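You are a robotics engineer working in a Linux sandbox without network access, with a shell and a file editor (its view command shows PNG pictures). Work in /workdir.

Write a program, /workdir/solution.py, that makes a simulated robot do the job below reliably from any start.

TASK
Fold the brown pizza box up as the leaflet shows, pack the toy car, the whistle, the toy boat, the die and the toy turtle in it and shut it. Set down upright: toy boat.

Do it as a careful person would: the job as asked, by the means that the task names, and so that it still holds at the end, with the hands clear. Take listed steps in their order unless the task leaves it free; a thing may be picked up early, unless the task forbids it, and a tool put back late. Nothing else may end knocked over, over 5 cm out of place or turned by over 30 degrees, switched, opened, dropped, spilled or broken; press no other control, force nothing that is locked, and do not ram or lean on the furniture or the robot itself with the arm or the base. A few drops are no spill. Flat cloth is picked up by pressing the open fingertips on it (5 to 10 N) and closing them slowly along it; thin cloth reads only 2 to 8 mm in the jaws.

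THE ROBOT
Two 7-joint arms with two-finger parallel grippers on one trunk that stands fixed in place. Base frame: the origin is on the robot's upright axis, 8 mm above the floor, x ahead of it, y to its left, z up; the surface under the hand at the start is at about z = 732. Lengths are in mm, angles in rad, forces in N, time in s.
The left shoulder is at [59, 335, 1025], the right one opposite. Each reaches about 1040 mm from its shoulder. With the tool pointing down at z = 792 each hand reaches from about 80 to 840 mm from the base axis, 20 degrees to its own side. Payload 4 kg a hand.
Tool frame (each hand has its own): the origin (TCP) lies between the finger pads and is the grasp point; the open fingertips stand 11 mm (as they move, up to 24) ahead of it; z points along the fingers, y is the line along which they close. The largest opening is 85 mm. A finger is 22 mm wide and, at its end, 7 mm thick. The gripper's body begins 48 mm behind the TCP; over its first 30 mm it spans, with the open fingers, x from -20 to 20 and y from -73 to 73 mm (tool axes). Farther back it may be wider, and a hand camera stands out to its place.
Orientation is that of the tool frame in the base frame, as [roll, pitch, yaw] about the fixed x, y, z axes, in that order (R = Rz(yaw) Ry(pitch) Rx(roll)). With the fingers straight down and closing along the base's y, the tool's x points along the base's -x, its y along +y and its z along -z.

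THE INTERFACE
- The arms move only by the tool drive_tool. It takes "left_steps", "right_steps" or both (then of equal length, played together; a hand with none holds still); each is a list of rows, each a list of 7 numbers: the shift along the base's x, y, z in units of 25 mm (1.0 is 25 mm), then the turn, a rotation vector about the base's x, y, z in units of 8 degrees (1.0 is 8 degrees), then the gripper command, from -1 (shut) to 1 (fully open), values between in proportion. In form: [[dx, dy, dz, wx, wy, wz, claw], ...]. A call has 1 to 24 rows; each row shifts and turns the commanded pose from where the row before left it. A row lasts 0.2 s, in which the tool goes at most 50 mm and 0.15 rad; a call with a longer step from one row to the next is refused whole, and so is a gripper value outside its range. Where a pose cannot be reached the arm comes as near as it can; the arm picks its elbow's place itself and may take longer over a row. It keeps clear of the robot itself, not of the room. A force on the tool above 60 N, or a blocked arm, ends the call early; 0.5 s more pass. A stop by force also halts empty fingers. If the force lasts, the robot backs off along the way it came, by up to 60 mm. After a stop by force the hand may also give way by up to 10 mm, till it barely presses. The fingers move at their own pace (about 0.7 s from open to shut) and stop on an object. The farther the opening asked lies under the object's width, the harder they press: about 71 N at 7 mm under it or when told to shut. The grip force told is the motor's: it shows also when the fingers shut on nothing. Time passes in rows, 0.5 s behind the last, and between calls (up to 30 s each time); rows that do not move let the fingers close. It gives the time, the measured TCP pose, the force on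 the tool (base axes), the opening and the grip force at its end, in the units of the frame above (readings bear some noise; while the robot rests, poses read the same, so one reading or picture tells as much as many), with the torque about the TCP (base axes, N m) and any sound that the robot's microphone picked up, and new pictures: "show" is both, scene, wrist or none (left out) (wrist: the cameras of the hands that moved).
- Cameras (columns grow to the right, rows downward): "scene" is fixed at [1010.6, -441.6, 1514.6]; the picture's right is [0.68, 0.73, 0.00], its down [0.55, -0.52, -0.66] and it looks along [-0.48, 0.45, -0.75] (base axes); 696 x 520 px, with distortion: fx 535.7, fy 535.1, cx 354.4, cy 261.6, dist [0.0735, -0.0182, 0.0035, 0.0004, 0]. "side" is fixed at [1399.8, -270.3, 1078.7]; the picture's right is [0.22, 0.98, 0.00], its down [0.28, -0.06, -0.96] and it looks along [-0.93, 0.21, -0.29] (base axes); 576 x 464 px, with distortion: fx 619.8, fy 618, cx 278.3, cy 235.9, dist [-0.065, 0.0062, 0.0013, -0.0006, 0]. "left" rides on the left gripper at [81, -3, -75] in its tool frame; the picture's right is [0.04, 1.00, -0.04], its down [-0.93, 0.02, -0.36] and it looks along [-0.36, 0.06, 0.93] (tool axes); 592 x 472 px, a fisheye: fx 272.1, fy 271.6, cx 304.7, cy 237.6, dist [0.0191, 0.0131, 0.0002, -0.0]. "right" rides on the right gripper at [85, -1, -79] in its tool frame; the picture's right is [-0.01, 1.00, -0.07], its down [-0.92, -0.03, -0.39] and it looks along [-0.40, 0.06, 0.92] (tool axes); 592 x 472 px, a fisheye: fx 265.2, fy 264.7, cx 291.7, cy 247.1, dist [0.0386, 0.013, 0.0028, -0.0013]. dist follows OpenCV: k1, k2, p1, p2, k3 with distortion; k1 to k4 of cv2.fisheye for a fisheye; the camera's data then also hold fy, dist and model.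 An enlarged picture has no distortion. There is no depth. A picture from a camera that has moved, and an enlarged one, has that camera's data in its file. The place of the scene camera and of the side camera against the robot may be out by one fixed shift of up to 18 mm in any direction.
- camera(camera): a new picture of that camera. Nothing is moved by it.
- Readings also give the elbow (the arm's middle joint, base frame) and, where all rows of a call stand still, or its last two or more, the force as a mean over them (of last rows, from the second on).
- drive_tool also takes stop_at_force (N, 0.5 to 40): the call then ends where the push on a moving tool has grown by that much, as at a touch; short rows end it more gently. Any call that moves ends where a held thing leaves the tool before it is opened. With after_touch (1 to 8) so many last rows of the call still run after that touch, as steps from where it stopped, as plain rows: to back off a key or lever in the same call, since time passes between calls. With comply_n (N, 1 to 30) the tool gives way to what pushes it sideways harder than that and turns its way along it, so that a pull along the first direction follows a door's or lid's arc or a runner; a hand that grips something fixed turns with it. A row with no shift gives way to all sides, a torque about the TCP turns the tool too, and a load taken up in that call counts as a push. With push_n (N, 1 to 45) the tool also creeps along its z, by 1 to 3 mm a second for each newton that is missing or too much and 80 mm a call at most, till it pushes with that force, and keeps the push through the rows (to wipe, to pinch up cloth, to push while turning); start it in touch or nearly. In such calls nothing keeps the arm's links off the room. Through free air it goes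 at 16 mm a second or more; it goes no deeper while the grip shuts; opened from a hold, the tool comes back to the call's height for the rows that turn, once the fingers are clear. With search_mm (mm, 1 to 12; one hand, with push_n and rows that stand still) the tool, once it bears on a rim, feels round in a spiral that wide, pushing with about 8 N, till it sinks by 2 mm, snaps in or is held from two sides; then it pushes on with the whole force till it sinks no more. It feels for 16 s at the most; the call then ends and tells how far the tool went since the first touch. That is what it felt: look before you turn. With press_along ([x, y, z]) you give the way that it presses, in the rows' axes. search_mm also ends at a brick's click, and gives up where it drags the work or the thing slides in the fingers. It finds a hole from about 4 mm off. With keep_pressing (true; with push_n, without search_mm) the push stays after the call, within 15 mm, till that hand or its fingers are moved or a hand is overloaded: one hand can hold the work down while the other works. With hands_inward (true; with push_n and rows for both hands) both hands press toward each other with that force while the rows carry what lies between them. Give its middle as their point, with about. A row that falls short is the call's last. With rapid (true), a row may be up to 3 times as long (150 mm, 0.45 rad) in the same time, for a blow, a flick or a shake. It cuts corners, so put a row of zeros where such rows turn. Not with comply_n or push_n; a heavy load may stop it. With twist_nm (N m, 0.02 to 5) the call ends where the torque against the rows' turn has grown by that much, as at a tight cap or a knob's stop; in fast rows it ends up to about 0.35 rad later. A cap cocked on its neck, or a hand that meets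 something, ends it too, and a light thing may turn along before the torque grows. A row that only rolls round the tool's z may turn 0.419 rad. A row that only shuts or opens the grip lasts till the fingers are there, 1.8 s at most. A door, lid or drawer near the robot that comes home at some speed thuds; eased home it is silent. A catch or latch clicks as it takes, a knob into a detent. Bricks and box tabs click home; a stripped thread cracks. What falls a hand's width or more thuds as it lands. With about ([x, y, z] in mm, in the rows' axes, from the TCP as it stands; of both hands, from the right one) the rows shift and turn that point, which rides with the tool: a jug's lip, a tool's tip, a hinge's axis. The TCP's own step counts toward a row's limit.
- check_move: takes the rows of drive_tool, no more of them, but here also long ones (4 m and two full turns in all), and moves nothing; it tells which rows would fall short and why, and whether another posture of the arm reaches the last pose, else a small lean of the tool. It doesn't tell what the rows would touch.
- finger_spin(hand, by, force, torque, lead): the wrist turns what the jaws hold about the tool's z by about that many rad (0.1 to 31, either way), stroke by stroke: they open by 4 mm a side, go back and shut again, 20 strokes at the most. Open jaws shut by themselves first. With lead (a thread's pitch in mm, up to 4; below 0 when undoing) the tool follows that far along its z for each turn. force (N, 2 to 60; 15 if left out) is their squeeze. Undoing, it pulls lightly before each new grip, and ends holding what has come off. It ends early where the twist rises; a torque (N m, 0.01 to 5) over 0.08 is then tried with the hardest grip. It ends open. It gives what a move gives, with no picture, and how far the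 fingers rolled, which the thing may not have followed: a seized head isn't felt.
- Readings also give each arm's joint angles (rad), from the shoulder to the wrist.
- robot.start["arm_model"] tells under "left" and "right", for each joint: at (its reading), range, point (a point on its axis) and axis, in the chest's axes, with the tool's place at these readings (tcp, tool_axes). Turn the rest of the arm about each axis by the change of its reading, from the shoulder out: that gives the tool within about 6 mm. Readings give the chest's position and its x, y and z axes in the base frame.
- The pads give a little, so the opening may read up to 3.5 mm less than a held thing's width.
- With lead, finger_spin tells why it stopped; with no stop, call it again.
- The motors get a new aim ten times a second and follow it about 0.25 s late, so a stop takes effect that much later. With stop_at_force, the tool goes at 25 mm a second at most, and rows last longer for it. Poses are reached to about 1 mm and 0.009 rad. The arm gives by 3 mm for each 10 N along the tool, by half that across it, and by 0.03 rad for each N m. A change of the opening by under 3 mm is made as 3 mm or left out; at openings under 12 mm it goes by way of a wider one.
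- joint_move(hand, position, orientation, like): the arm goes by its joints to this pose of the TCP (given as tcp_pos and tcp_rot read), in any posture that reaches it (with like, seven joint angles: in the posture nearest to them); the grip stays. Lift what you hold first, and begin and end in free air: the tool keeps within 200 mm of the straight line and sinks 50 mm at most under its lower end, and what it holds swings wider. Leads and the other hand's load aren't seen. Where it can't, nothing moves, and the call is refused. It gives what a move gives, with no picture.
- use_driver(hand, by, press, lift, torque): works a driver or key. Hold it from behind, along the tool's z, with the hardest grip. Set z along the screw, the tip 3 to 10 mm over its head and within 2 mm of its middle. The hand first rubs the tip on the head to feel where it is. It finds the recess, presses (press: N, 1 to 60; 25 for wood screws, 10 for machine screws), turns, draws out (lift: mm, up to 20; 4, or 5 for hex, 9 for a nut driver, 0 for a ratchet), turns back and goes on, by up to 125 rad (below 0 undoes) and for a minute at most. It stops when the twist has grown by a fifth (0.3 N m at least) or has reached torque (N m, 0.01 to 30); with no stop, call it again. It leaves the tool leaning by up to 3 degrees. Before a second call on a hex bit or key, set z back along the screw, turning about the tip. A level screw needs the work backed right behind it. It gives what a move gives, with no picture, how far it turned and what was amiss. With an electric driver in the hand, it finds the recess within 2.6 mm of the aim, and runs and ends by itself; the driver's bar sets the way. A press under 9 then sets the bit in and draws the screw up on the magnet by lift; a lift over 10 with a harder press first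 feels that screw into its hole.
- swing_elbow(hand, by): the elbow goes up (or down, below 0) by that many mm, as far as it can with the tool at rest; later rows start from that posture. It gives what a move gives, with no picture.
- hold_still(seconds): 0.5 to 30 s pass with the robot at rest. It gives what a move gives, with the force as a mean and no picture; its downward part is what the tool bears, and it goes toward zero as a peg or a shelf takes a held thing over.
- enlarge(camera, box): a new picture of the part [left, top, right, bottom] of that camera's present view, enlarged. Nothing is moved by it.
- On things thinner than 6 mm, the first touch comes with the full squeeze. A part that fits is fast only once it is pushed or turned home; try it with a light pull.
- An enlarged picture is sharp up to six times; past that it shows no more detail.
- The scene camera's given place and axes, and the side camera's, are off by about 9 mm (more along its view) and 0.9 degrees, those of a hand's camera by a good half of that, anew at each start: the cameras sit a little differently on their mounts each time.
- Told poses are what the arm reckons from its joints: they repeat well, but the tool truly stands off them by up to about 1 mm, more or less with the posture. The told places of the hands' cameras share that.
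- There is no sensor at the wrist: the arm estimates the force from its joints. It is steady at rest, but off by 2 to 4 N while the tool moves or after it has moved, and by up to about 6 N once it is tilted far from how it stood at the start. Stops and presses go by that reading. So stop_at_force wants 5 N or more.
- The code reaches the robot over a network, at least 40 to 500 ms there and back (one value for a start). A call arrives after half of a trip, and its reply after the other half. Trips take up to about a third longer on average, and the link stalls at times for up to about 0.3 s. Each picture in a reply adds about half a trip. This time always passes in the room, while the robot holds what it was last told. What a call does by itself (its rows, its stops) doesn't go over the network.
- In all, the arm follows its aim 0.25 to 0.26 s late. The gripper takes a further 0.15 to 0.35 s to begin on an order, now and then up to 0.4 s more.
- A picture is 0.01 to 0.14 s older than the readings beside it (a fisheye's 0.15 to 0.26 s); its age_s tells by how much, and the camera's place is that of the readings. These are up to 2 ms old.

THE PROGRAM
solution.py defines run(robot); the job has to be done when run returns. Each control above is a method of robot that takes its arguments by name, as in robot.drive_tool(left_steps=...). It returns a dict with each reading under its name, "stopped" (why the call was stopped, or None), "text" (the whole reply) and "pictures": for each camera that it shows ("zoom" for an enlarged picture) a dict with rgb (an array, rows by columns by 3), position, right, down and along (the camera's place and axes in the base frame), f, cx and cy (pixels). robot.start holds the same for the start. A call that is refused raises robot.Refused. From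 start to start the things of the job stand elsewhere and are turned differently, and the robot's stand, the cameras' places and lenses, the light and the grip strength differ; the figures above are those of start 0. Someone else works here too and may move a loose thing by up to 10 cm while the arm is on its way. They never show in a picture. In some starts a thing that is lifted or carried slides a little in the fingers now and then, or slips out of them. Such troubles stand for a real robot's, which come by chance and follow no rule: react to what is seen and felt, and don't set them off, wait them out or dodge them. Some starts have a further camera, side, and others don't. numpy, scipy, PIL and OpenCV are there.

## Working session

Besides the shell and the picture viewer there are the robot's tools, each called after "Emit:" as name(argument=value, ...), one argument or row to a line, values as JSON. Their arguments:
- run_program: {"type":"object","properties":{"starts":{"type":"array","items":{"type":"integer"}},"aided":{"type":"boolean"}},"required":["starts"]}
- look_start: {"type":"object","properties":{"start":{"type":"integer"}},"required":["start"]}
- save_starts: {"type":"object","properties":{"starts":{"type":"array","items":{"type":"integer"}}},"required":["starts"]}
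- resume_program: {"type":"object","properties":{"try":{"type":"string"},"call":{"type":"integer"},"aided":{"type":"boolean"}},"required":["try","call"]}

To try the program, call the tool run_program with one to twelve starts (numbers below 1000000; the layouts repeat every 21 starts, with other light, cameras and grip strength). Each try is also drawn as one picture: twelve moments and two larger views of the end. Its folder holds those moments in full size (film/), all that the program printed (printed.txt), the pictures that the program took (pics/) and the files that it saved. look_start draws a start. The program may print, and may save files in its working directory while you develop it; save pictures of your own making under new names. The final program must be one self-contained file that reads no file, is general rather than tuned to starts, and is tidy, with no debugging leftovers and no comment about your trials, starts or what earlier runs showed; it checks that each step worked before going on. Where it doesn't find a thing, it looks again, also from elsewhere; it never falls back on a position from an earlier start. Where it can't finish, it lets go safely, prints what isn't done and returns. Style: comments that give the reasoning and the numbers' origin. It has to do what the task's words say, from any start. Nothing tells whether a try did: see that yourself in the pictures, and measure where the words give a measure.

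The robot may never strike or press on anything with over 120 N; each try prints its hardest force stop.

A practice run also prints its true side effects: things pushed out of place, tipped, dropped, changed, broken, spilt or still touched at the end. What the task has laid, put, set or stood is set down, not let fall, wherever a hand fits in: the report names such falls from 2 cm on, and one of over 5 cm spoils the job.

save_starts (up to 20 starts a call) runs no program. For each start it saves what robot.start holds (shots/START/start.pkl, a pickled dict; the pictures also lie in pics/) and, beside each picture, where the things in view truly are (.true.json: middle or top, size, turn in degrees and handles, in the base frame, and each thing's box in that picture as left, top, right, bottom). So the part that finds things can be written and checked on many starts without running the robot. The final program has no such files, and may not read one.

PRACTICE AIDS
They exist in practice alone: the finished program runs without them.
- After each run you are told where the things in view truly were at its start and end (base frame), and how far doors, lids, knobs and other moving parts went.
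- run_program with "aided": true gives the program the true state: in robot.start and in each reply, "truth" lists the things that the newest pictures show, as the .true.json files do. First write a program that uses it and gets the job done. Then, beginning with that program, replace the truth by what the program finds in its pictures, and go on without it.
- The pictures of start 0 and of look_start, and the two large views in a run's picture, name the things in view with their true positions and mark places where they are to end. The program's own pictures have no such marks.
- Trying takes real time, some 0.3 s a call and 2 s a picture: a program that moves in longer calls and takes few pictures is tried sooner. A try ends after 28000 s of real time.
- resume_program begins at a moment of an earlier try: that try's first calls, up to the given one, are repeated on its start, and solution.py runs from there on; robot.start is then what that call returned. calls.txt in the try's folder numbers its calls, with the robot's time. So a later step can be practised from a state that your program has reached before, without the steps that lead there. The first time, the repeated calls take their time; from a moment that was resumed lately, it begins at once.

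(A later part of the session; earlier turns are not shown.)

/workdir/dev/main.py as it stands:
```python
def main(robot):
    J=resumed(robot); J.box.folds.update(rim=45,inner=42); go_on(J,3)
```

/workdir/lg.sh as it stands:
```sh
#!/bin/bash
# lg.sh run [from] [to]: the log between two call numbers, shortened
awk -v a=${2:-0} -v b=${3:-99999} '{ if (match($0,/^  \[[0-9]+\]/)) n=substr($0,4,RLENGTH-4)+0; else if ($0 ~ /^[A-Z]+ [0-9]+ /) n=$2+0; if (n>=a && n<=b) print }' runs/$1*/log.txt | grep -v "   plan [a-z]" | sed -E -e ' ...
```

Emit:
resume_program(
  try="046_start1019",
  call=189,
  aided=true,
)

```text
start 1019: the program ran to its end; ended at 679 s after 216 calls; force stops 0; side effects: none; picture: runs/053_start1019/film.png
truly, at the start (base frame, mm): brown pizza box middle [601.0, -168.0, 740.0], turned 94.0 degrees; toy car middle [314.0, -14.0, 749.0], turned 123.0 degrees; brown pizza box inside top [600.0, -168.0, 741.0], turned 94.0 degrees; whistle middle [515.0, 1.0, 747.0], turned 0.0 degrees; toy boat middle [792.0, -68.0, 752.0], turned -107.0 degrees; die middle [827.0, -126.0, 750.0], turned -22.0 degrees; toy turtle middle [367.0, 9.0, 747.0], turned 174.0 degrees; brown pizza box left back ear middle [507.0, -276.0, 740.0], turned to 0.0 degrees (shut 90.0, open 0.0); brown pizza box back wall middle [499.0, -175.0, 740.0], turned to -0.0 degrees (shut 90.0, open 0.0); brown pizza box left lid wing middle [406.0, -273.0, 740.0], turned to 0.0 degrees (shut 90.0, open 0.0); brown pizza box lid middle [403.0, -181.0, 740.0], turned to 0.0 degrees (shut 90.0, open 0.0); brown pizza box left side middle [608.0, -270.0, 740.0], turned to 0.0 degrees (shut 90.0, open 0.0); brown pizza box right back ear middle [494.0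, -73.0, 740.0], turned to 0.0 degrees (shut 90.0, open 0.0); box leaflet middle [622.0, 125.0, 871.0], turned -7.0 degrees; brown pizza box right lid wing middle [394.0, -89.0, 740.0], turned to 0.0 degrees (shut 90.0, open 0.0); brown pizza box lid flap middle [310.0, -187.0, 740.0], turned to 0.0 degrees (shut 90.0, open 0.0)
truly, at the end (base frame, mm): brown pizza box middle [605.0, -148.0, 740.0], turned 96.0 degrees; toy car middle [314.0, -14.0, 749.0], turned 123.0 degrees; brown pizza box inside top [603.0, -149.0, 741.0], turned 96.0 degrees; whistle middle [515.0, 1.0, 747.0], turned 0.0 degrees; toy boat middle [792.0, -68.0, 752.0], turned -107.0 degrees; die middle [827.0, -126.0, 750.0], turned -22.0 degrees; toy turtle middle [367.0, 9.0, 747.0], turned 174.0 degrees; brown pizza box left lid wing middle [415.0, -263.0, 740.0], turned to 0.2 degrees (shut 90.0, open 0.0); box leaflet middle [622.0, 125.0, 871.0], turned -7.0 degrees; brown pizza box left back ear middle [534.0, -217.0, 762.0], turned to 88.9 degrees (shut 90.0, open 0.0); brown pizza box left side middle [614.0, -231.0, 760.0], turned to 84.9 degrees (shut 90.0, open 0.0); brown pizza box lid middle [407.0, -171.0, 740.0], turned to 0.0 degrees (shut 90.0, open 0.0); brown pizza box back wall middle [503.0, -160.0, 740.0], turned to -0.0 degrees (shut 90.0, open 0.0); brown pizza box lid flap middle [315.0, -181.0, 740.0], turned to 0.0 degrees (shut 90.0, open 0.0); brown pizza box left front ear middle [692.0, -197.0, 762.0], turned to 83.9 degrees (shut 90.0, open 0.0)
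truly, parts that move: brown pizza box left back ear turns from 90 (shut) to 0 (open) degrees: 0 at the start, 0 to 89.3 on the way, 88.9 at the end; brown pizza box back wall turns from 90 (shut) to 0 (open) degrees: -0 at the start, -0.5 to 2.6 on the way, -0 at the end; brown pizza box left lid wing turns from 90 (shut) to 0 (open) degrees: 0 at the start, 0 to 0.2 on the way, 0.2 at the end; brown pizza box lid turns from 90 (shut) to 0 (open) degrees: 0 at the start, 0 to 0.1 on the way, 0 at the end; brown pizza box left side turns from 90 (shut) to 0 (open) degrees: 0 at the start, 0 to 92.2 on the way, 84.9 at the end; brown pizza box right back ear turns from 90 (shut) to 0 (open) degrees: 0 at the start, 0 to 90.7 on the way, 90.5 at the end; brown pizza box right lid wing turns from 90 (shut) to 0 (open) degrees: 0 at the start, 0 to 0.6 on the way, 0.6 at the end; brown pizza box lid flap turns from 90 (shut) to 0 (open) degrees: 0 at the start, 0 to 0 on the way, 0 at the end
Stopped, as the right hand did not get hold of both layers of the front wall. Not done: locking the front wall; folding back wall, flap and wings; packing the toy car; packing the whistle; packing the toy boat; packing the die; packing the toy turtle; checking what is packed; shutting the lid
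```

```bash
cd /workdir && python3 dev/summ.py 053 | cut -c1-220; grep -E "roll_front<|pinch<roll" runs/053_start1019/log.txt | head -12 | sed -E -e 's/ +/ /g' -e 's/\[ /[/g' -e 's/ (be|w)[+-]=[-0-9]+//g' -e 's/oF \[[^]]*\] //' | cut -c1-190; W=190 ./lg.sh 053 | tail -12
```

```text
== 053_start1019
RETRY roll_front () the right hand did not get hold of both layers of the front wall roll_front:1546 > pinch:1168
LOOK 244 389s cpu2 [606.5 -166.3 738.1] 94.8 ag[48.] err[2.5 1.7] 0.8
LOOK 250 395s cpu3 [606.8 -163.8 738.1] 94.9 ag[51.] err[2.8 1.2] -0.1 s+=92/90
RETRY roll_front () the right hand did not get hold of both layers of the front wall roll_front:1546 > pinch:1168
RETRY roll_front () the right hand did not get hold of both layers of the front wall roll_front:1546 > pinch:1168
RETRY roll_front () the right hand did not get hold of both layers of the front wall roll_front:1546 > pinch:1168
LOOK 391 641s cpu1 [607.5 -145.2 738.1] 97.0 ag[55.] err[2.5 3.8] 1.0 s+=94/90
RETRY roll_front () the right hand did not get hold of both layers of the front wall roll_front:1546 > pinch:1168
  least ag 42.0 toy 0 s+=88/90 fr=6 s+=92/90 fr=8 s+=92/90 fr=-2 s+=90/90 fr=6 s+=94/90
 [203] roll_front<fold_front r [-44.6 -139.5 100.7] err [-0.6 0.5 0.7] F [-0.7 -0.5 -2. ] g 0.0 box[604, -168, 740] 95 t0 fr=51 ri=53 in=34 s+=90 fe+=87 s-=87 fe-=85
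 plan roll_front<fold_front right score 20 rank 1 rows 6 swing 0 cpu 0.1
 [204] roll_front<fold_front r [-44.3 -139.5 44.7] err [-0.3 0.5 0.7] F [0.1 -0.7 -0.1] g 0.0 box[604, -168, 740] 95 t0 fr=51 ri=53 in=34 s+=90 fe+=87 s-=87 fe-=85
 [206] roll_front<fold_front r [-44.1 -71.6 44. ] err [-0.1 -0.7 4.9] F [-0.3 -2.5 2.8] g 44.4 box[604, -168, 740] 95 t0 fr=38 ri=77 in=44 s+=90 fe+=85 s-=86 fe-=84
 [207] roll_front<fold_front r [-44.3 -88.6 30.9] err [-0.3 -10.6 22.9] F [0.8 -7.8 20.1] g 22.8 box[604, -167, 740] 94 t0 fr=19 ri=103 in=28 s+=90 fe+=89 s-=92 fe-=86
 [208] roll_front<fold_front r [-44.4 -88.4 30.9] err [-0.4 -10.4 22.9] F [0.8 -7.5 20. ] g 22.8 box[603, -167, 740] 94 t0 fr=19 ri=103 in=28 s+=90 fe+=89 s-=92 fe-=86
 [209] roll_front<fold_front r [-43.2 -85.3 23.4] err [0.8 -7.3 15.4] F [2. -6.1 13.4] g 18.8 box[602, -168, 740] 94 t0 ri=111 in=37 s+=90 fe+=86 s-=92 fe-=85
 [210] pinch<roll_front r [-43.3 -85.1 23.3] err [0.7 -7.1 15.3] F [2.1 -5.6 13.7] g 18.4 box[602, -168, 740] 94 t0 ri=111 in=38 s+=90 fe+=86 s-=92 fe-=86
 [251] roll_front<fold_front r [-44.3 -139.3 102.4] err [-0.3 0.7 2.4] F [-0.7 -1.1 -1.4] g 0.0 box[604, -165, 740] 95 t0 fr=23 ri=64 in=34 s+=90 fe+=84 s-=87 fe-=84
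 plan roll_front<fold_front right score 17 rank 1 rows 6 swing 0 cpu 0.1
 [252] roll_front<fold_front r [-43.2 -139.6 45.8] err [0.8 0.4 1.8] F [-0. -1.5 0.4] g 0.0 box[604, -165, 740] 95 t0 fr=23 ri=64 in=34 s+=90 fe+=84 s-=87 fe-=84
 [254] roll_front<fold_front r [-43.7 -71.2 42.9] err [0.3 -0.2 3.8] F [-0.7 -2.1 0.7] g 43.9 box[603, -165, 740] 94 t0 fr=21 ri=83 in=40 s+=90 fe+=84 s-=87 fe-=84
 [393] roll_front<fold_front r [-42.3 -139.6 49.6] err [1.7 0.4 5.6] F [1.4 -1.9 0.3] g 0.0 box[605, -149, 740] 96 t0 fr=18 ri=67 in=46 fe+=84 fe-=84
 [395] roll_front<fold_front r [-43.5 -70.1 46.1] err [0.5 0.8 7. ] F [1.6 -1.3 0.1] g 43.9 box[605, -149, 740] 96 t0 fr=22 ri=72 in=48 fe+=84 s-=87 fe-=84
 [396] roll_front<fold_front r [-43.2 -75.6 15.4] err [0.8 2.4 7.4] F [0.5 2.6 3. ] g 3.1 box[605, -149, 740] 96 t0 ri=100 in=74 s-=87
 [397] roll_front<fold_front r [-43.2 -75.6 15.3] err [0.8 2.4 7.3] F [0.5 2.5 3. ] g 3.1 box[605, -149, 740] 96 t0 ri=100 in=74 s-=87
 [398] pinch<roll_front r [-43.2 -75.6 15.3] err [0.8 2.4 7.3] F [0.5 2.5 3. ] g 3.1 box[605, -149, 740] 96 t0 ri=100 in=74 s-=87
RETRY roll_front () the right hand did not get hold of both layers of the front wall roll_front:1546 > pinch:1168
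 [399] draw_back<clear_hands r [-43. -77.8 15.5] err [1. 0.2 7.5] F [0.4 -0.7 1. ] g 18.8 box[605, -149, 740] 97 t0 fr=1 ri=99 in=72 s-=86
 [400] draw_back<clear_hands r [-52. -77.5 85.1] err [0.6 0.5 7.6] F [1.4 -2.1 -1. ] g 18.8 box[605, -148, 740] 96 t0 fr=17 ri=67 in=47 fe+=84 s-=85 fe-=84
 [401] draw_back<let_go l [79.3 26.3 17.9] err [5.8 -4.1 3.9] F [-1.7 0.8 -0.4] g 14.8 box[605, -148, 740] 96 t0 fr=17 ri=67 in=47 s+=85 fe+=84 s-=85 fe-=84
 [402] draw_back<let_go l [79.6 38.7 86.7] err [6. -3.9 3.7] F [-1.6 0.3 -0.3] g 14.8 box[605, -148, 740] 96 t0 fr=17 ri=67 in=47 s+=85 fe+=84 s-=85 fe-=84
 [404] hover<park l [390.2 156.2 324.5] err [7.6 -5.8 4.5] F [-0. 1.3 -0.8] g 0.0 box[605, -148, 740] 96 t0 fr=17 ri=67 in=47 s+=85 fe+=84 s-=85 fe-=84
 [405] hover<park r [-307.6 196.9 257.2] err [0.7 0.2 7.2] F [0.2 -1.6 -0.2] g 0.0 box[605, -148, 740] 96 t0 s-=85 fe-=84
```

```bash
cd /workdir && cat /tmp/stress.txt | tail -60; wc dev/src/*.py; cat mk.sh
```

```text
    RETRY pack_toy ('toy car',) the right hand has no clear way pack_toy:1871 > take_toy:1856
    RETRY pack_toy ('toy car',) the right hand has no clear way pack_toy:1871 > take_toy:1856
    RETRY pack_toy ('toy car',) the right hand has no clear way pack_toy:1871 > take_toy:1856 | FAILED take_toy<pack_toy right the; FAILED take_toy<pack_toy right the; FAILED take_toy<pack_toy right the; FAILED take_toy<pack_toy right the; FAILED take_toy<pack_toy right the
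216 601s 240 calls cpu 4 ok | carry<pack_toy right 4
217 629s 251 calls cpu 5 ok | 
218 621s 244 calls cpu 4 ok | carry<pack_toy left 6
219 608s 251 calls cpu 4 ok | 
220 618s 250 calls cpu 4 ok | 
300 629s 244 calls cpu 4 ok | carry<pack_toy right 8; carry<pack_toy left 6
301 610s 239 calls cpu 4 ok | 
302 627s 249 calls cpu 4 ok | carry<pack_toy right 8
303 607s 248 calls cpu 4 ok | carry<pack_toy right 8; carry<pack_toy right 7
304 616s 244 calls cpu 4 ok | carry<pack_toy right 8; carry<pack_toy right 7; carry<pack_toy right 8
305 612s 247 calls cpu 4 ok | pinch_wing<square_wing right 8
306 625s 245 calls cpu 4 ok | carry<pack_toy left 8
307 623s 250 calls cpu 4 ok | 
308 615s 246 calls cpu 4 ok | 
309 614s 248 calls cpu 4 ok | 
310 618s 258 calls cpu 4 ok | pinch_wing<square_wing right 8; carry<pack_toy right 8
311 633s 261 calls cpu 5 ok | carry<pack_toy right 8
312 637s 254 calls cpu 5 ok | 
313 612s 244 calls cpu 4 ok | carry<pack_toy right 8
314 632s 248 calls cpu 5 ok | carry<pack_toy right 8
315 609s 248 calls cpu 4 ok | 
316 446s 188 calls cpu 2 ok
    RETRY pack_toy ('whistle',) the right hand has no clear way pack_toy:1871 > take_toy:1856
    RETRY pack_toy ('whistle',) the right hand has no clear way pack_toy:1871 > take_toy:1856
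    RETRY pack_toy ('whistle',) the right hand has no clear way pack_toy:1871 > take_toy:1856 | FAILED take_toy<pack_toy right the; FAILED take_toy<pack_toy right the; FAILED take_toy<pack_toy right the; FAILED take_toy<pack_toy right the; FAILED take_toy<pack_toy right the
317 626s 255 calls cpu 5 ok | 
318 621s 240 calls cpu 4 ok | 
319 494s 209 calls cpu 4 ok
    why 0 work  /12 travel  /19 arm  /31
    why 0 work  /12 travel ball2=-62@13 fing=0@4 ball6=0@20 /42 arm j7=-33@16 /54
    RETRY pack_toy ('toy car',) the left hand has no clear way pack_toy:1881 > carry:1875 | FAILED carry<pack_toy left the; FAILED carry<pack_toy left the
320 617s 250 calls cpu 4 ok | carry<pack_toy right 8
400 612s 242 calls cpu 4 ok | 
401 609s 238 calls cpu 4 ok | 
402 611s 252 calls cpu 4 ok | carry<pack_toy right 8
403 624s 249 calls cpu 4 ok | carry<pack_toy right 8
404 606s 242 calls cpu 4 ok | carry<pack_toy right 8
405 610s 246 calls cpu 4 ok | pinch_wing<square_wing right 8; carry<pack_toy right 8
406 606s 243 calls cpu 4 ok | 
407 610s 248 calls cpu 4 ok | 
408 599s 244 calls cpu 4 ok | carry<pack_toy right 8
409 636s 260 calls cpu 4 ok
    RETRY pack_toy ('toy turtle',) it did not come out right | FAILED carry<pack_toy right the
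410 616s 255 calls cpu 4 ok | pinch_wing<square_wing right 7; carry<pack_toy right 8
411 607s 251 calls cpu 4 ok | 
412 624s 250 calls cpu 5 ok | 
413 619s 245 calls cpu 4 ok | 
414 617s 246 calls cpu 4 ok | 
415 613s 249 calls cpu 5 ok | 
416 602s 241 calls cpu 3 ok | carry<pack_toy right 8
417 637s 254 calls cpu 5 ok | 
418 619s 240 calls cpu 4 ok | 
419 494s 209 calls cpu 4 ok
    why 6 work  /12 travel ball2=-65@2 ball7=-58@4 fing=0@0 /10 arm  /22
    why 4 work  /12 travel ball2=-72@3 ball7=-55@5 fing=0@1 /10 arm  /22
    RETRY pack_toy ('toy car',) the left hand has no clear way pack_toy:1881 > carry:1875 | FAILED carry<pack_toy left the; FAILED carry<pack_toy left the
420 614s 247 calls cpu 4 ok | carry<pack_toy right 8; carry<pack_toy right 7
    84    346   2496 dev/src/a_head.py
   151    979   6993 dev/src/b_box.py
   340   2119  17085 dev/src/c_arms.py
   496   3330  27007 dev/src/d_eyes.py
   975   6202  50264 dev/src/e_job.py
  2046  12976 103845 total
#!/bin/bash
# mk.sh [-]: dev build = src + debug + main (stdin text with '-').  env: EYES=true uses the truth; STATE=runs/x/stateNNN.pkl embeds a resume state
[ "$1" = "-" ] && cat > dev/main.py
cat dev/src/*.py dev/debug.py dev/layouts_const.py > solution.py
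[ "$EYES" = true ] && echo "Eyes=TrueEyes" >> solution.py
[ -n "$STATE" ] && python3 -c "import sys;f=sys.argv[1];print('STATE=',open(f,'rb').read());print('STATE_N=',int(f[-7:-4]))" $STATE >> solution.py
cat dev/main.py >> solution.py
```

```bash
cd /workdir && sed -n 1,420p dev/src/e_job.py
```

```text
# ---------------------------------------------------------------------------------------
# The job. A step writes its route as a function of what is free to choose (mostly how the
# hand leans), and the arm model picks from the choices.

FINGER = 11   # half a finger's width: its narrow faces lie so far from the tool's axis

# The creases' angles once the front wall is locked.
LOCKED = {'front': 90, 'rim': 83, 'inner': 97} | dict.fromkeys(
    itertools.product(('side', 'front ear', 'back ear'), (1, -1)), 89.5)


class Job:
    def __init__(self, robot):
        self.arms = Arms(robot)
        self.eyes = Eyes(robot, self.arms)
        self.holds = {}   # for a hand that holds something: how, and the pose in which it took hold
        self.place = None   # where the box stands for the work on its lid
        self.pressed_home = False
        self.troubles, self.again = (Failed, robot.Refused), False

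    @property
    def box(self):
        return self.eyes.box

    def own_side(self, hand):
        """The sign of the box's x on this hand's side, and the way out there."""
        side = 1 if (self.box.x[1] > 0) == (hand == 'left') else -1
        return side, side * self.box.x

    def near(self):
        """The way along the box that leads towards the robot."""
        return -self.box.y * np.sign(self.box.y[0])

    def things(self, but=None):
        """What a hand keeps clear of. The table counts as 6 mm lower and the box's base not at
        all, since the fingers have to come near them."""
        table = self.box(0, 0, -56), np.eye(3), vec(2000, 2000, 50)
        toys = [toy.block() for name, toy in self.eyes.toys.items() if name != but]
        return Blocks([table] + self.box.blocks()[1:] + toys)

    def start(self, hand, route, *choices, crowded=False):
        """Go to the start of the best route among all combinations of the choices. Crowded means
        that the left arm will come over the box's middle while this one stays."""
        routes = itertools.starmap(route, itertools.product(*choices))
        self.arms.left_needs = self.box.origin[1] - 180 if crowded else None
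        return self.arms.prepare(hand, routes, self.things())

    def approach(self, go, *how, **more):
        """Go to a box that no hand holds, and go anew if it has been moved meanwhile."""
        for _ in range(4):
            was, legs = self.box, go(*how, **more)
            self.eyes.look()
            if was.shift_to(self.box) < 5:
                return legs
        raise Failed('the box does not stay where it is')

    def hover(self, hand, tip, cameras):
        """Wait at a place with the fingers shut and down, or leaned as far as the reach wants."""
        home = unit((self.arms.chains[hand].shoulder - tip) * (1, 1, 0))
        self.start(hand, lambda lean, camera: [[(tip, leaned(upright(camera), home, lean), 0)]],
                   (0, 12, 24, 36, 48), cameras)

    def stand_aside(self, hand):
        side, out = self.own_side(hand)
        self.hover(hand, self.box(side * 165, 0, 130) + 40 * self.near(), [out])

    def park(self, hand, farther=0):
        """Leave the table to the other hand. The left one waits above the leaflet's top."""
        if hand == 'left':
            self.hover(hand, vec(400, self.box.origin[1] + 360 + farther, self.box.origin[2] + 320), [Y, X])
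        else:
            self.hover(hand, vec(450, self.box.origin[1] - 330, self.box.origin[2] + 250), [-Y, X])

    def draw_back(self, hand, opening=None):
        """Open the fingers if asked, then draw them straight back."""
        if opening:
            self.arms.grip(hand, opening)
        self.arms.shift(hand, -70 * self.arms.pose(hand)[1][:, 2], step=20)

    def let_go(self, hand):
        """End a hold. A press is undone the way it was made, or the pads drag the box along. What
        has been lifted is first set down, as level and as low as it was taken."""
        if hand not in self.holds:
            return
        (how, taken), (tip, axes, opening) = self.holds.pop(hand), self.arms.pose(hand)
        if 'press' in how:
            self.arms.follow(hand, [taken, shifted(taken, 5 * Z)], step=12)
            return self.draw_back(hand)
        if tip[2] > taken[0][2] + 3 and self.arms.opening(hand) > 1:
            level = turn(Z, tilt_and_yaw(axes)[1] - tilt_and_yaw(taken[1])[1]) @ taken[1]
            self.arms.follow(hand, [(vec(*tip[:2], taken[0][2]), level, opening)], 5, carrying=True, stop_at_force=12)
        self.draw_back(hand, self.arms.opening(hand) + 12)

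    def pinch(self, hand, thinnest, thickest, what):
        """Shut the fingers and see that something of the right thickness is between them."""
        if not thinnest < self.arms.grip(hand, 0) < thickest:
            raise Failed(f'the {hand} hand did not get hold of {what}')

    def clear_hands(self):
        """Get both hands out of whatever they were at, the one that holds the box last."""
        arms = self.arms
        if not arms.leaflet:
            return
        for hand in sorted(HANDS, key=lambda either: either in self.holds):
            if hand in self.holds:
                self.let_go(hand)
            elif self.things().distance(arms.tip(hand)[None])[0] < 45:
                pinching = arms.opening(hand) > arms.pose(hand)[2] + 1
                self.draw_back(hand, min(85, arms.opening(hand) + 16) if pinching else None)
        for hand in sorted(HANDS, key=lambda either: -arms.tip(either)[2]):
            self.park(hand)

    def repeat(self, done, step, *how):
        """Do a step till it is seen to be done. After a miss the hands get out of the way, which
        also gives a second look from elsewhere before the step is tried again."""
        for self.again in [False] + 4 * [True]:
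            try:
                if self.again:
                    self.clear_hands()
                    if done():
                        return
                step(*how)
                if done():
                    return
                raise Failed('it did not come out right')
            except self.troubles as trouble:
                why = str(trouble)
                log('RETRY', step.__name__, how, why, trace(trouble))  #DEV
        raise Failed(why)

    def fold(self, name, usual, least, step, *how):
        """Repeat a step till a crease, left alone, rests at the least angle or more. After two
        looks and a second go, the 5 degrees by which the measure may be off are let pass."""
        limits = itertools.chain([least, least], itertools.repeat(least - 5))

        def done():
            self.eyes.look({name: usual})
            return self.box.folds[name] >= next(limits)

        self.repeat(done, step, *how)

    # --- Finding the work ---------------------------------------------------------------

    def survey(self):
        """Find blank, leaflet and toys, and learn how the cameras sit on their mounts: a hand
        turned half round sees the blank off by as much the other way."""
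        arms, eyes = self.arms, self.eyes
        if self.again and not arms.leaflet:
            arms.shift('right', vec(0, -60, 40))
        eyes.first_look()
        arms.leaflet = Blocks([eyes.leaflet])
        for hand in HANDS:
            arms.shift(hand, Z * max(0, self.box.origin[2] + 320 - arms.tip(hand)[2]))
        self.park('left')
        eyes.keep_view('scene')
        side, out = self.own_side('right')
        for way in (-1, 1):
            self.hover('right', self.box(-way * side * 55, 20, 190) + way * 40 * self.near(), [way * out])
            eyes.keep_view('right')
        eyes.calibrate()
        self.hover('right', self.box(0, 0, 26), [out])
        if not arms.shift('right', -44 * Z, 4, stop_at_force=6):
            raise Failed('the table is not where the pictures show it')
        table = arms.tip('right')[2] - CARD
        self.draw_back('right')
        self.stand_aside('right')
        arms.leaflet = Blocks([eyes.leaflet])
        self.hover('left', self.box(-side * 50, 0, 190) + 50 * self.near(), [-out])
        eyes.keep_view('left')
        eyes.calibrate(table)
        arms.leaflet = Blocks([eyes.leaflet])

    def look_down(self, x=0):
        self.park('left')
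        self.hover('right', self.box.origin + (x, 45, 230), [-Y, X])

    def find_toys(self, names):
        """Look for toys; for those that do not show, also from above the box and beyond its ends."""
        missing = self.eyes.find_toys(names)
        for x in (0, 150, -150) if missing else ():
            self.look_down(x)
            missing = self.eyes.find_toys(missing)
            if not missing:
                break
        if missing:
            self.eyes.toys.pop(missing[0], None)
            raise Failed(f'the {missing[0]} is not to be seen')

    def find_work(self):
        self.repeat(lambda: self.eyes.calibrated, self.survey)
        if len(self.eyes.toys) < len(TOYS):
            self.find_toys([name for name in TOYS if name not in self.eyes.toys])

    # --- Sides and ears -----------------------------------------------------------------

    def press_base(self, hand, how):
        """Pin the base to the table with the shut fingers, leaning out of the other hand's way.

        The arm is a spring of about 1.7 N/mm, so the depth asked for sets the force: 28 N near
        the middle against the push on a side's edge, 16 N farther out for the ears. Pressed down,
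        the arm also pushes away from the robot, by a quarter of that.
        """
        if self.holds.get(hand, [None])[0] == how:
            return
        for either in HANDS:
            self.let_go(either)
        self.stand_aside(OTHER[hand])
        x, depth = {'firm press': (15, 16), 'light press': (45, 8)}[how]

        def route(lean):
            box, (side, out) = self.box, self.own_side(hand)
            axes = leaned(leaned(upright(out), out, 25), self.near(), lean)
            return [[(box(side * x, 0, z), axes, 0) for z in (70, 12)],
                    [(box(side * x, 0, 6 - depth) - X * depth / 4, axes, 0)]]

        down, press = self.approach(self.start, hand, route, (0, 10, 20))
        self.arms.follow(hand, down[1:])
        self.holds[hand] = how, shifted(down[1], -5 * Z)
        self.arms.follow(hand, [shifted(down[1], -5 * Z)] + press, step=6)
        if self.arms.force(hand)[2] < depth / 2:
            raise Failed(f'the {hand} hand does not bear on the base')
        was = self.box
        self.eyes.look()
        if was.shift_to(self.box) > 20:
            raise Failed('the box has moved')

    def hold_side(self, hand, y, then):
        """Take hold of a standing side, with the camera away from the front wall. The function
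        then makes the box's further way from the pose of that hold; this way is returned."""
        for either in HANDS:
            self.let_go(either)
        self.stand_aside(OTHER[hand])

        def route(lean):
            box, (side, _) = self.box, self.own_side(hand)
            grip = box(side * HALF, y, 14), leaned(upright(box.y), box.y, lean), 36
            return [[shifted(grip, 56 * Z + 2 * side * box.x)], [grip], then(grip)]

        leans = (10, 18, 0, -8) if self.box.y[0] < 0 else (0, -8, -16)
        _, down, way = self.approach(self.start, hand, route, leans)
        self.arms.follow(hand, down, step=15)
        self.pinch(hand, 1, 6, 'the side')
        self.holds[hand] = 'side', down[0]
        return way

    def carried(self, pose, origin, yaw, pitch=0, pivot=0):
        """The pose of a hand that holds the box, once it has taken the box to that place and
        raised the lid's end by the pitch, about the line y = pivot."""
        goal = Box(origin, yaw)
        tip, axes = goal(*self.box.local(pose[0])), goal.axes @ self.box.axes.T @ pose[1]
        tilt, middle = turn(goal.x, pitch), goal(0, pivot, 0)
        return middle + tilt @ (tip - middle), tilt @ axes, 0

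    def places_beside(self, hand, box):
        """Where along a flat side the upright hand reaches, with no toy under its fingers."""
        side, _ = self.own_side(hand)
        toys = Blocks([self.eyes.leaflet] + [toy.block() for toy in self.eyes.toys.values()])
        places = []
        for y in (0, 20, -20, 40, -40):
            fingers = np.array([box(side * (SIDE_EDGE + x), y + along, 5)
                                for x in (5, 16, 27, 34) for along in (-28, -14, 0, 14, 28)])
            wrist = box(side * (SIDE_EDGE + 5), y, 333)
            if toys.distance(fingers).min() > 5 and np.linalg.norm(
                    wrist - self.arms.chains[hand].shoulder) < 715:
                places.append(y)
        return places

    def make_room(self):
        """Slide the blank by its right side, if a toy lies too close to the left one or the far
        ears are a long reach. It goes no farther right than where that side lay, and so stays on
        the table."""
        box = self.box
        toys = np.array([toy.foot for toy in self.eyes.toys.values()])
        room = np.minimum(32, Blocks(box.blocks()).distance(toys) - 1)

        # Where the wrists will be for the ears and the front wall, and how far they reach with ease.
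        wrists = [('left', 110, 110, 345, 760), ('left', 110, -110, 345, 760), ('right', 110, 110, 345, 700),
                  ('right', 110, -110, 345, 700), ('right', 335, -85, 250, 715)]

        def slid(move, part=1):
            return Box(box.origin + move * (part, part, 0), box.yaw + move[2] * part, box.folds)

        def cost(move):
            reaches = [np.linalg.norm(slid(move)(self.own_side(hand)[0] * x, y, z) - self.arms.chains[hand].shoulder)
                       - easy for hand, x, y, z, easy in wrists]
            return 3 * np.maximum(0, reaches).sum() + np.linalg.norm(move * (1, 2, 2)) + 30 * move.any()

        moves = itertools.product(range(-100, 26, 25), (0, -12, -24, -36), range(-32, 33, 8))
        for move in sorted(map(np.array, moves), key=cost):
            way = [slid(move, part) for part in (0.2, 0.4, 0.6, 0.8, 1)]
            if all(self.places_beside('left', there) for there in way[-2:]) and all(
                    (Blocks(there.blocks()).distance(toys) > room).all() for there in way):
                break
        else:
            raise Failed('there is no room beside the left side')
        log('   plan room', move, 'score 20 cpu 0')  #DEV
        if move.any():
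            slide = self.hold_side('right', 0, lambda grip: [self.carried(grip, at.origin, at.yaw) for at in way])
            self.arms.follow('right', slide, step=12, carrying=True)
            self.eyes.box = way[-1]
            self.let_go('right')

    def fold_side(self, hand, top):
        """Raise a flat side from the table and bend it over to the top angle.

        No finger fits under card that lies flat. So the narrow faces of both open fingers are
        pressed on its cut edge, 13 mm deep (about 20 N), and one of them rises with the edge by
        friction. 7 mm up, the other one slips under it, and from there on nothing can slide off.
        """
        self.eyes.find_toys(TOYS)
        if hand == 'left':
            self.make_room()
        self.press_base(OTHER[hand], 'firm press')
        box, (side, out), gap = self.box, self.own_side(hand), 40
        top += 6 * (box.folds['side', side] > 60)   # it has sprung back too far once

        def route(y):
            def on_edge(x_first, z_first, x_second, z_second):
                apart = (x_first - x_second) * out + (z_first - z_second) * Z
                across = unit(apart + np.sqrt((gap + 4) ** 2 - apart @ apart) * upright(out)[:, 1])
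                camera = unit(np.cross(Z, across))
                middle = box(side * (SIDE_EDGE + (x_first + x_second) / 2), y, (z_first + z_second) / 2)
                return middle + FINGER * camera, np.stack([camera, across, np.cross(camera, across)], 1), gap

            def on_face(fold, opening=gap):
                c, s = cos_sin(fold)
                axes = leaned(upright(out), out, np.clip((fold - 60) / 3, 0, 20))
                touch = box(side * (HALF + 28 * c + 1.5 * s), y, 1.5 + 28 * s - 1.5 * c)
                return touch + FINGER * axes[:, 0], axes, opening

            back = [on_face(fold, gap + 6) for fold in (top, 120, 90)]
            return [[on_edge(7, 55, 11, 55), on_edge(7, 8, 11, 8)],
                    [on_edge(7, -2, 11, -2), on_edge(-13, -2, -7, -2)],
                    [on_edge(-13, 7, -7, 0), on_edge(-13, 7, -13, 0), on_edge(-7, 7, -13, 0)],
                    [on_edge(-9, 13, -15, 13), on_edge(-19, 18, -19, 18)],
                    [on_face(fold) for fold in np.linspace(75, top, 8)],
                    back + [shifted(back[-1], 25 * out + z * Z) for z in (12, 45)]]

        down, press, pry, under, over, away = self.start(hand, route, self.places_beside(hand, box))
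        for way, step in ((down[1:], 40), (press, 4), (pry, 2), (under, 3), (over, 6)):
            self.arms.follow(hand, way, step)
        self.arms.wait(10)   # a crease that is held bent springs back some 12 degrees less
        self.arms.follow(hand, away, step=15)

    def fold_ear(self, hand, end, top):
        """Sweep an ear round its crease with the shut fingers, 36 mm out from it."""
        self.press_base(OTHER[hand], 'light press')
        box, (side, out) = self.box, self.own_side(hand)
        name = ('back ear' if end > 0 else 'front ear'), side
        top += 6 * (box.folds[name] > 60)
        up, inward = towards(out, Z, 82), towards(Z, -out, 82)

        def route(camera, lean):
            axes = leaned(leaned(upright(towards(out, self.near(), camera)), out, 10), unit(self.near() + out), lean)

            def on_ear(fold):
                along, face = towards(end * box.y, inward, fold), towards(-inward, end * box.y, fold)
                finger = abs(face @ axes[:, :2]) @ (FINGER, 7.5) + max(0, 25 * face @ axes[:, 2])
                return box(side * HALF, end * EAR, 1.5) + 14 * up + 36 * along + (1.5 + finger) * face, axes, 0

            first = on_ear(min(-30, box.folds[name] - 14))
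            return [[shifted(first, 55 * up)],
                    [first] + [on_ear(fold) for fold in np.linspace(0, top, 12)],
                    [on_ear(fold) for fold in (130, 105, 80, 55)] + [shifted(on_ear(55), 55 * up)]]

        _, sweep, away = self.start(hand, route, (0, -55), (0, 8, 16, 24))
        self.arms.follow(hand, sweep, step=20)
        self.arms.wait(3 if end > 0 else 1)
        self.arms.follow(hand, away, step=30)

    def square_side(self, hand):
        """Folding its ears pulls a side open by some degrees; a push to square takes that back."""
        self.press_base(OTHER[hand], 'light press')
        box, (side, out) = self.box, self.own_side(hand)

        def route(lean):
            axes = leaned(upright(out), self.near(), lean)
            return [[(box(side * x, -50, z), axes, 0)
                     for x, z in ((115, 70), (115, 25), (92, 25), (115, 25), (115, 70))]]

        way, = self.start(hand, route, (0, 10, 20))
        self.arms.follow(hand, way[1:], step=20)

    def fold_sides(self):
        for hand, top in (('right', 161), ('left', 157)):
            self.fold(('side', self.own_side(hand)[0]), 85, 78, self.fold_side, hand, top)

    def fold_ears(self):
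        """A back ear under some 80 degrees would prop the back wall open."""
        for hand in HANDS:
            side, _ = self.own_side(hand)
            self.box.folds['side', side] -= 5
            self.fold(('back ear', side), 89, 80, self.fold_ear, hand, 1, 160)
            self.fold(('front ear', side), 83, 72, self.fold_ear, hand, -1, 155)
        self.fold(('side', side), 86, 80, self.square_side, 'right')

    # --- The front wall -----------------------------------------------------------------

    def roll_front(self):
        """Raise the front wall, roll the inner wall over the ears and press its tabs home.

        The left hand holds its side and tips the blank up on the lid's end, so that the right
        fingers, leaned to make a ramp, get under the front panel. They push it upright and its
        upper half over; then they open astride the wall and pinch the two layers together. The
        pinch is low, as the tabs jam on the base if the inner wall is pushed near its top.
        """
        arms, hand = self.arms, 'right'
        if self.again:
            self.square_side(hand)
        tipped = self.hold_side('left', 30, lambda grip: [
            self.carried(grip, self.box.origin, self.box.yaw, -pitch, 308) for pitch in np.arange(0, 8, 1.5)])
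        self.eyes.look({('side', self.own_side('left')[0]): 90})
        box, (side, out) = self.box, self.own_side(hand)

        def on_inner(fold, reach=26):
            """y and z of a point on the inner wall's face. Three quarters of its fold are at
            the rim's first crease, till that is square."""
            (rim_c, rim_s), (c, s) = cos_sin(min(90, 0.75 * fold)), cos_sin(fold)
            return vec(-HALF + RIM * rim_s + reach * s - 1.5 * c, 1.5 + WALL + RIM * rim_c + reach * c + 1.5 * s)
```

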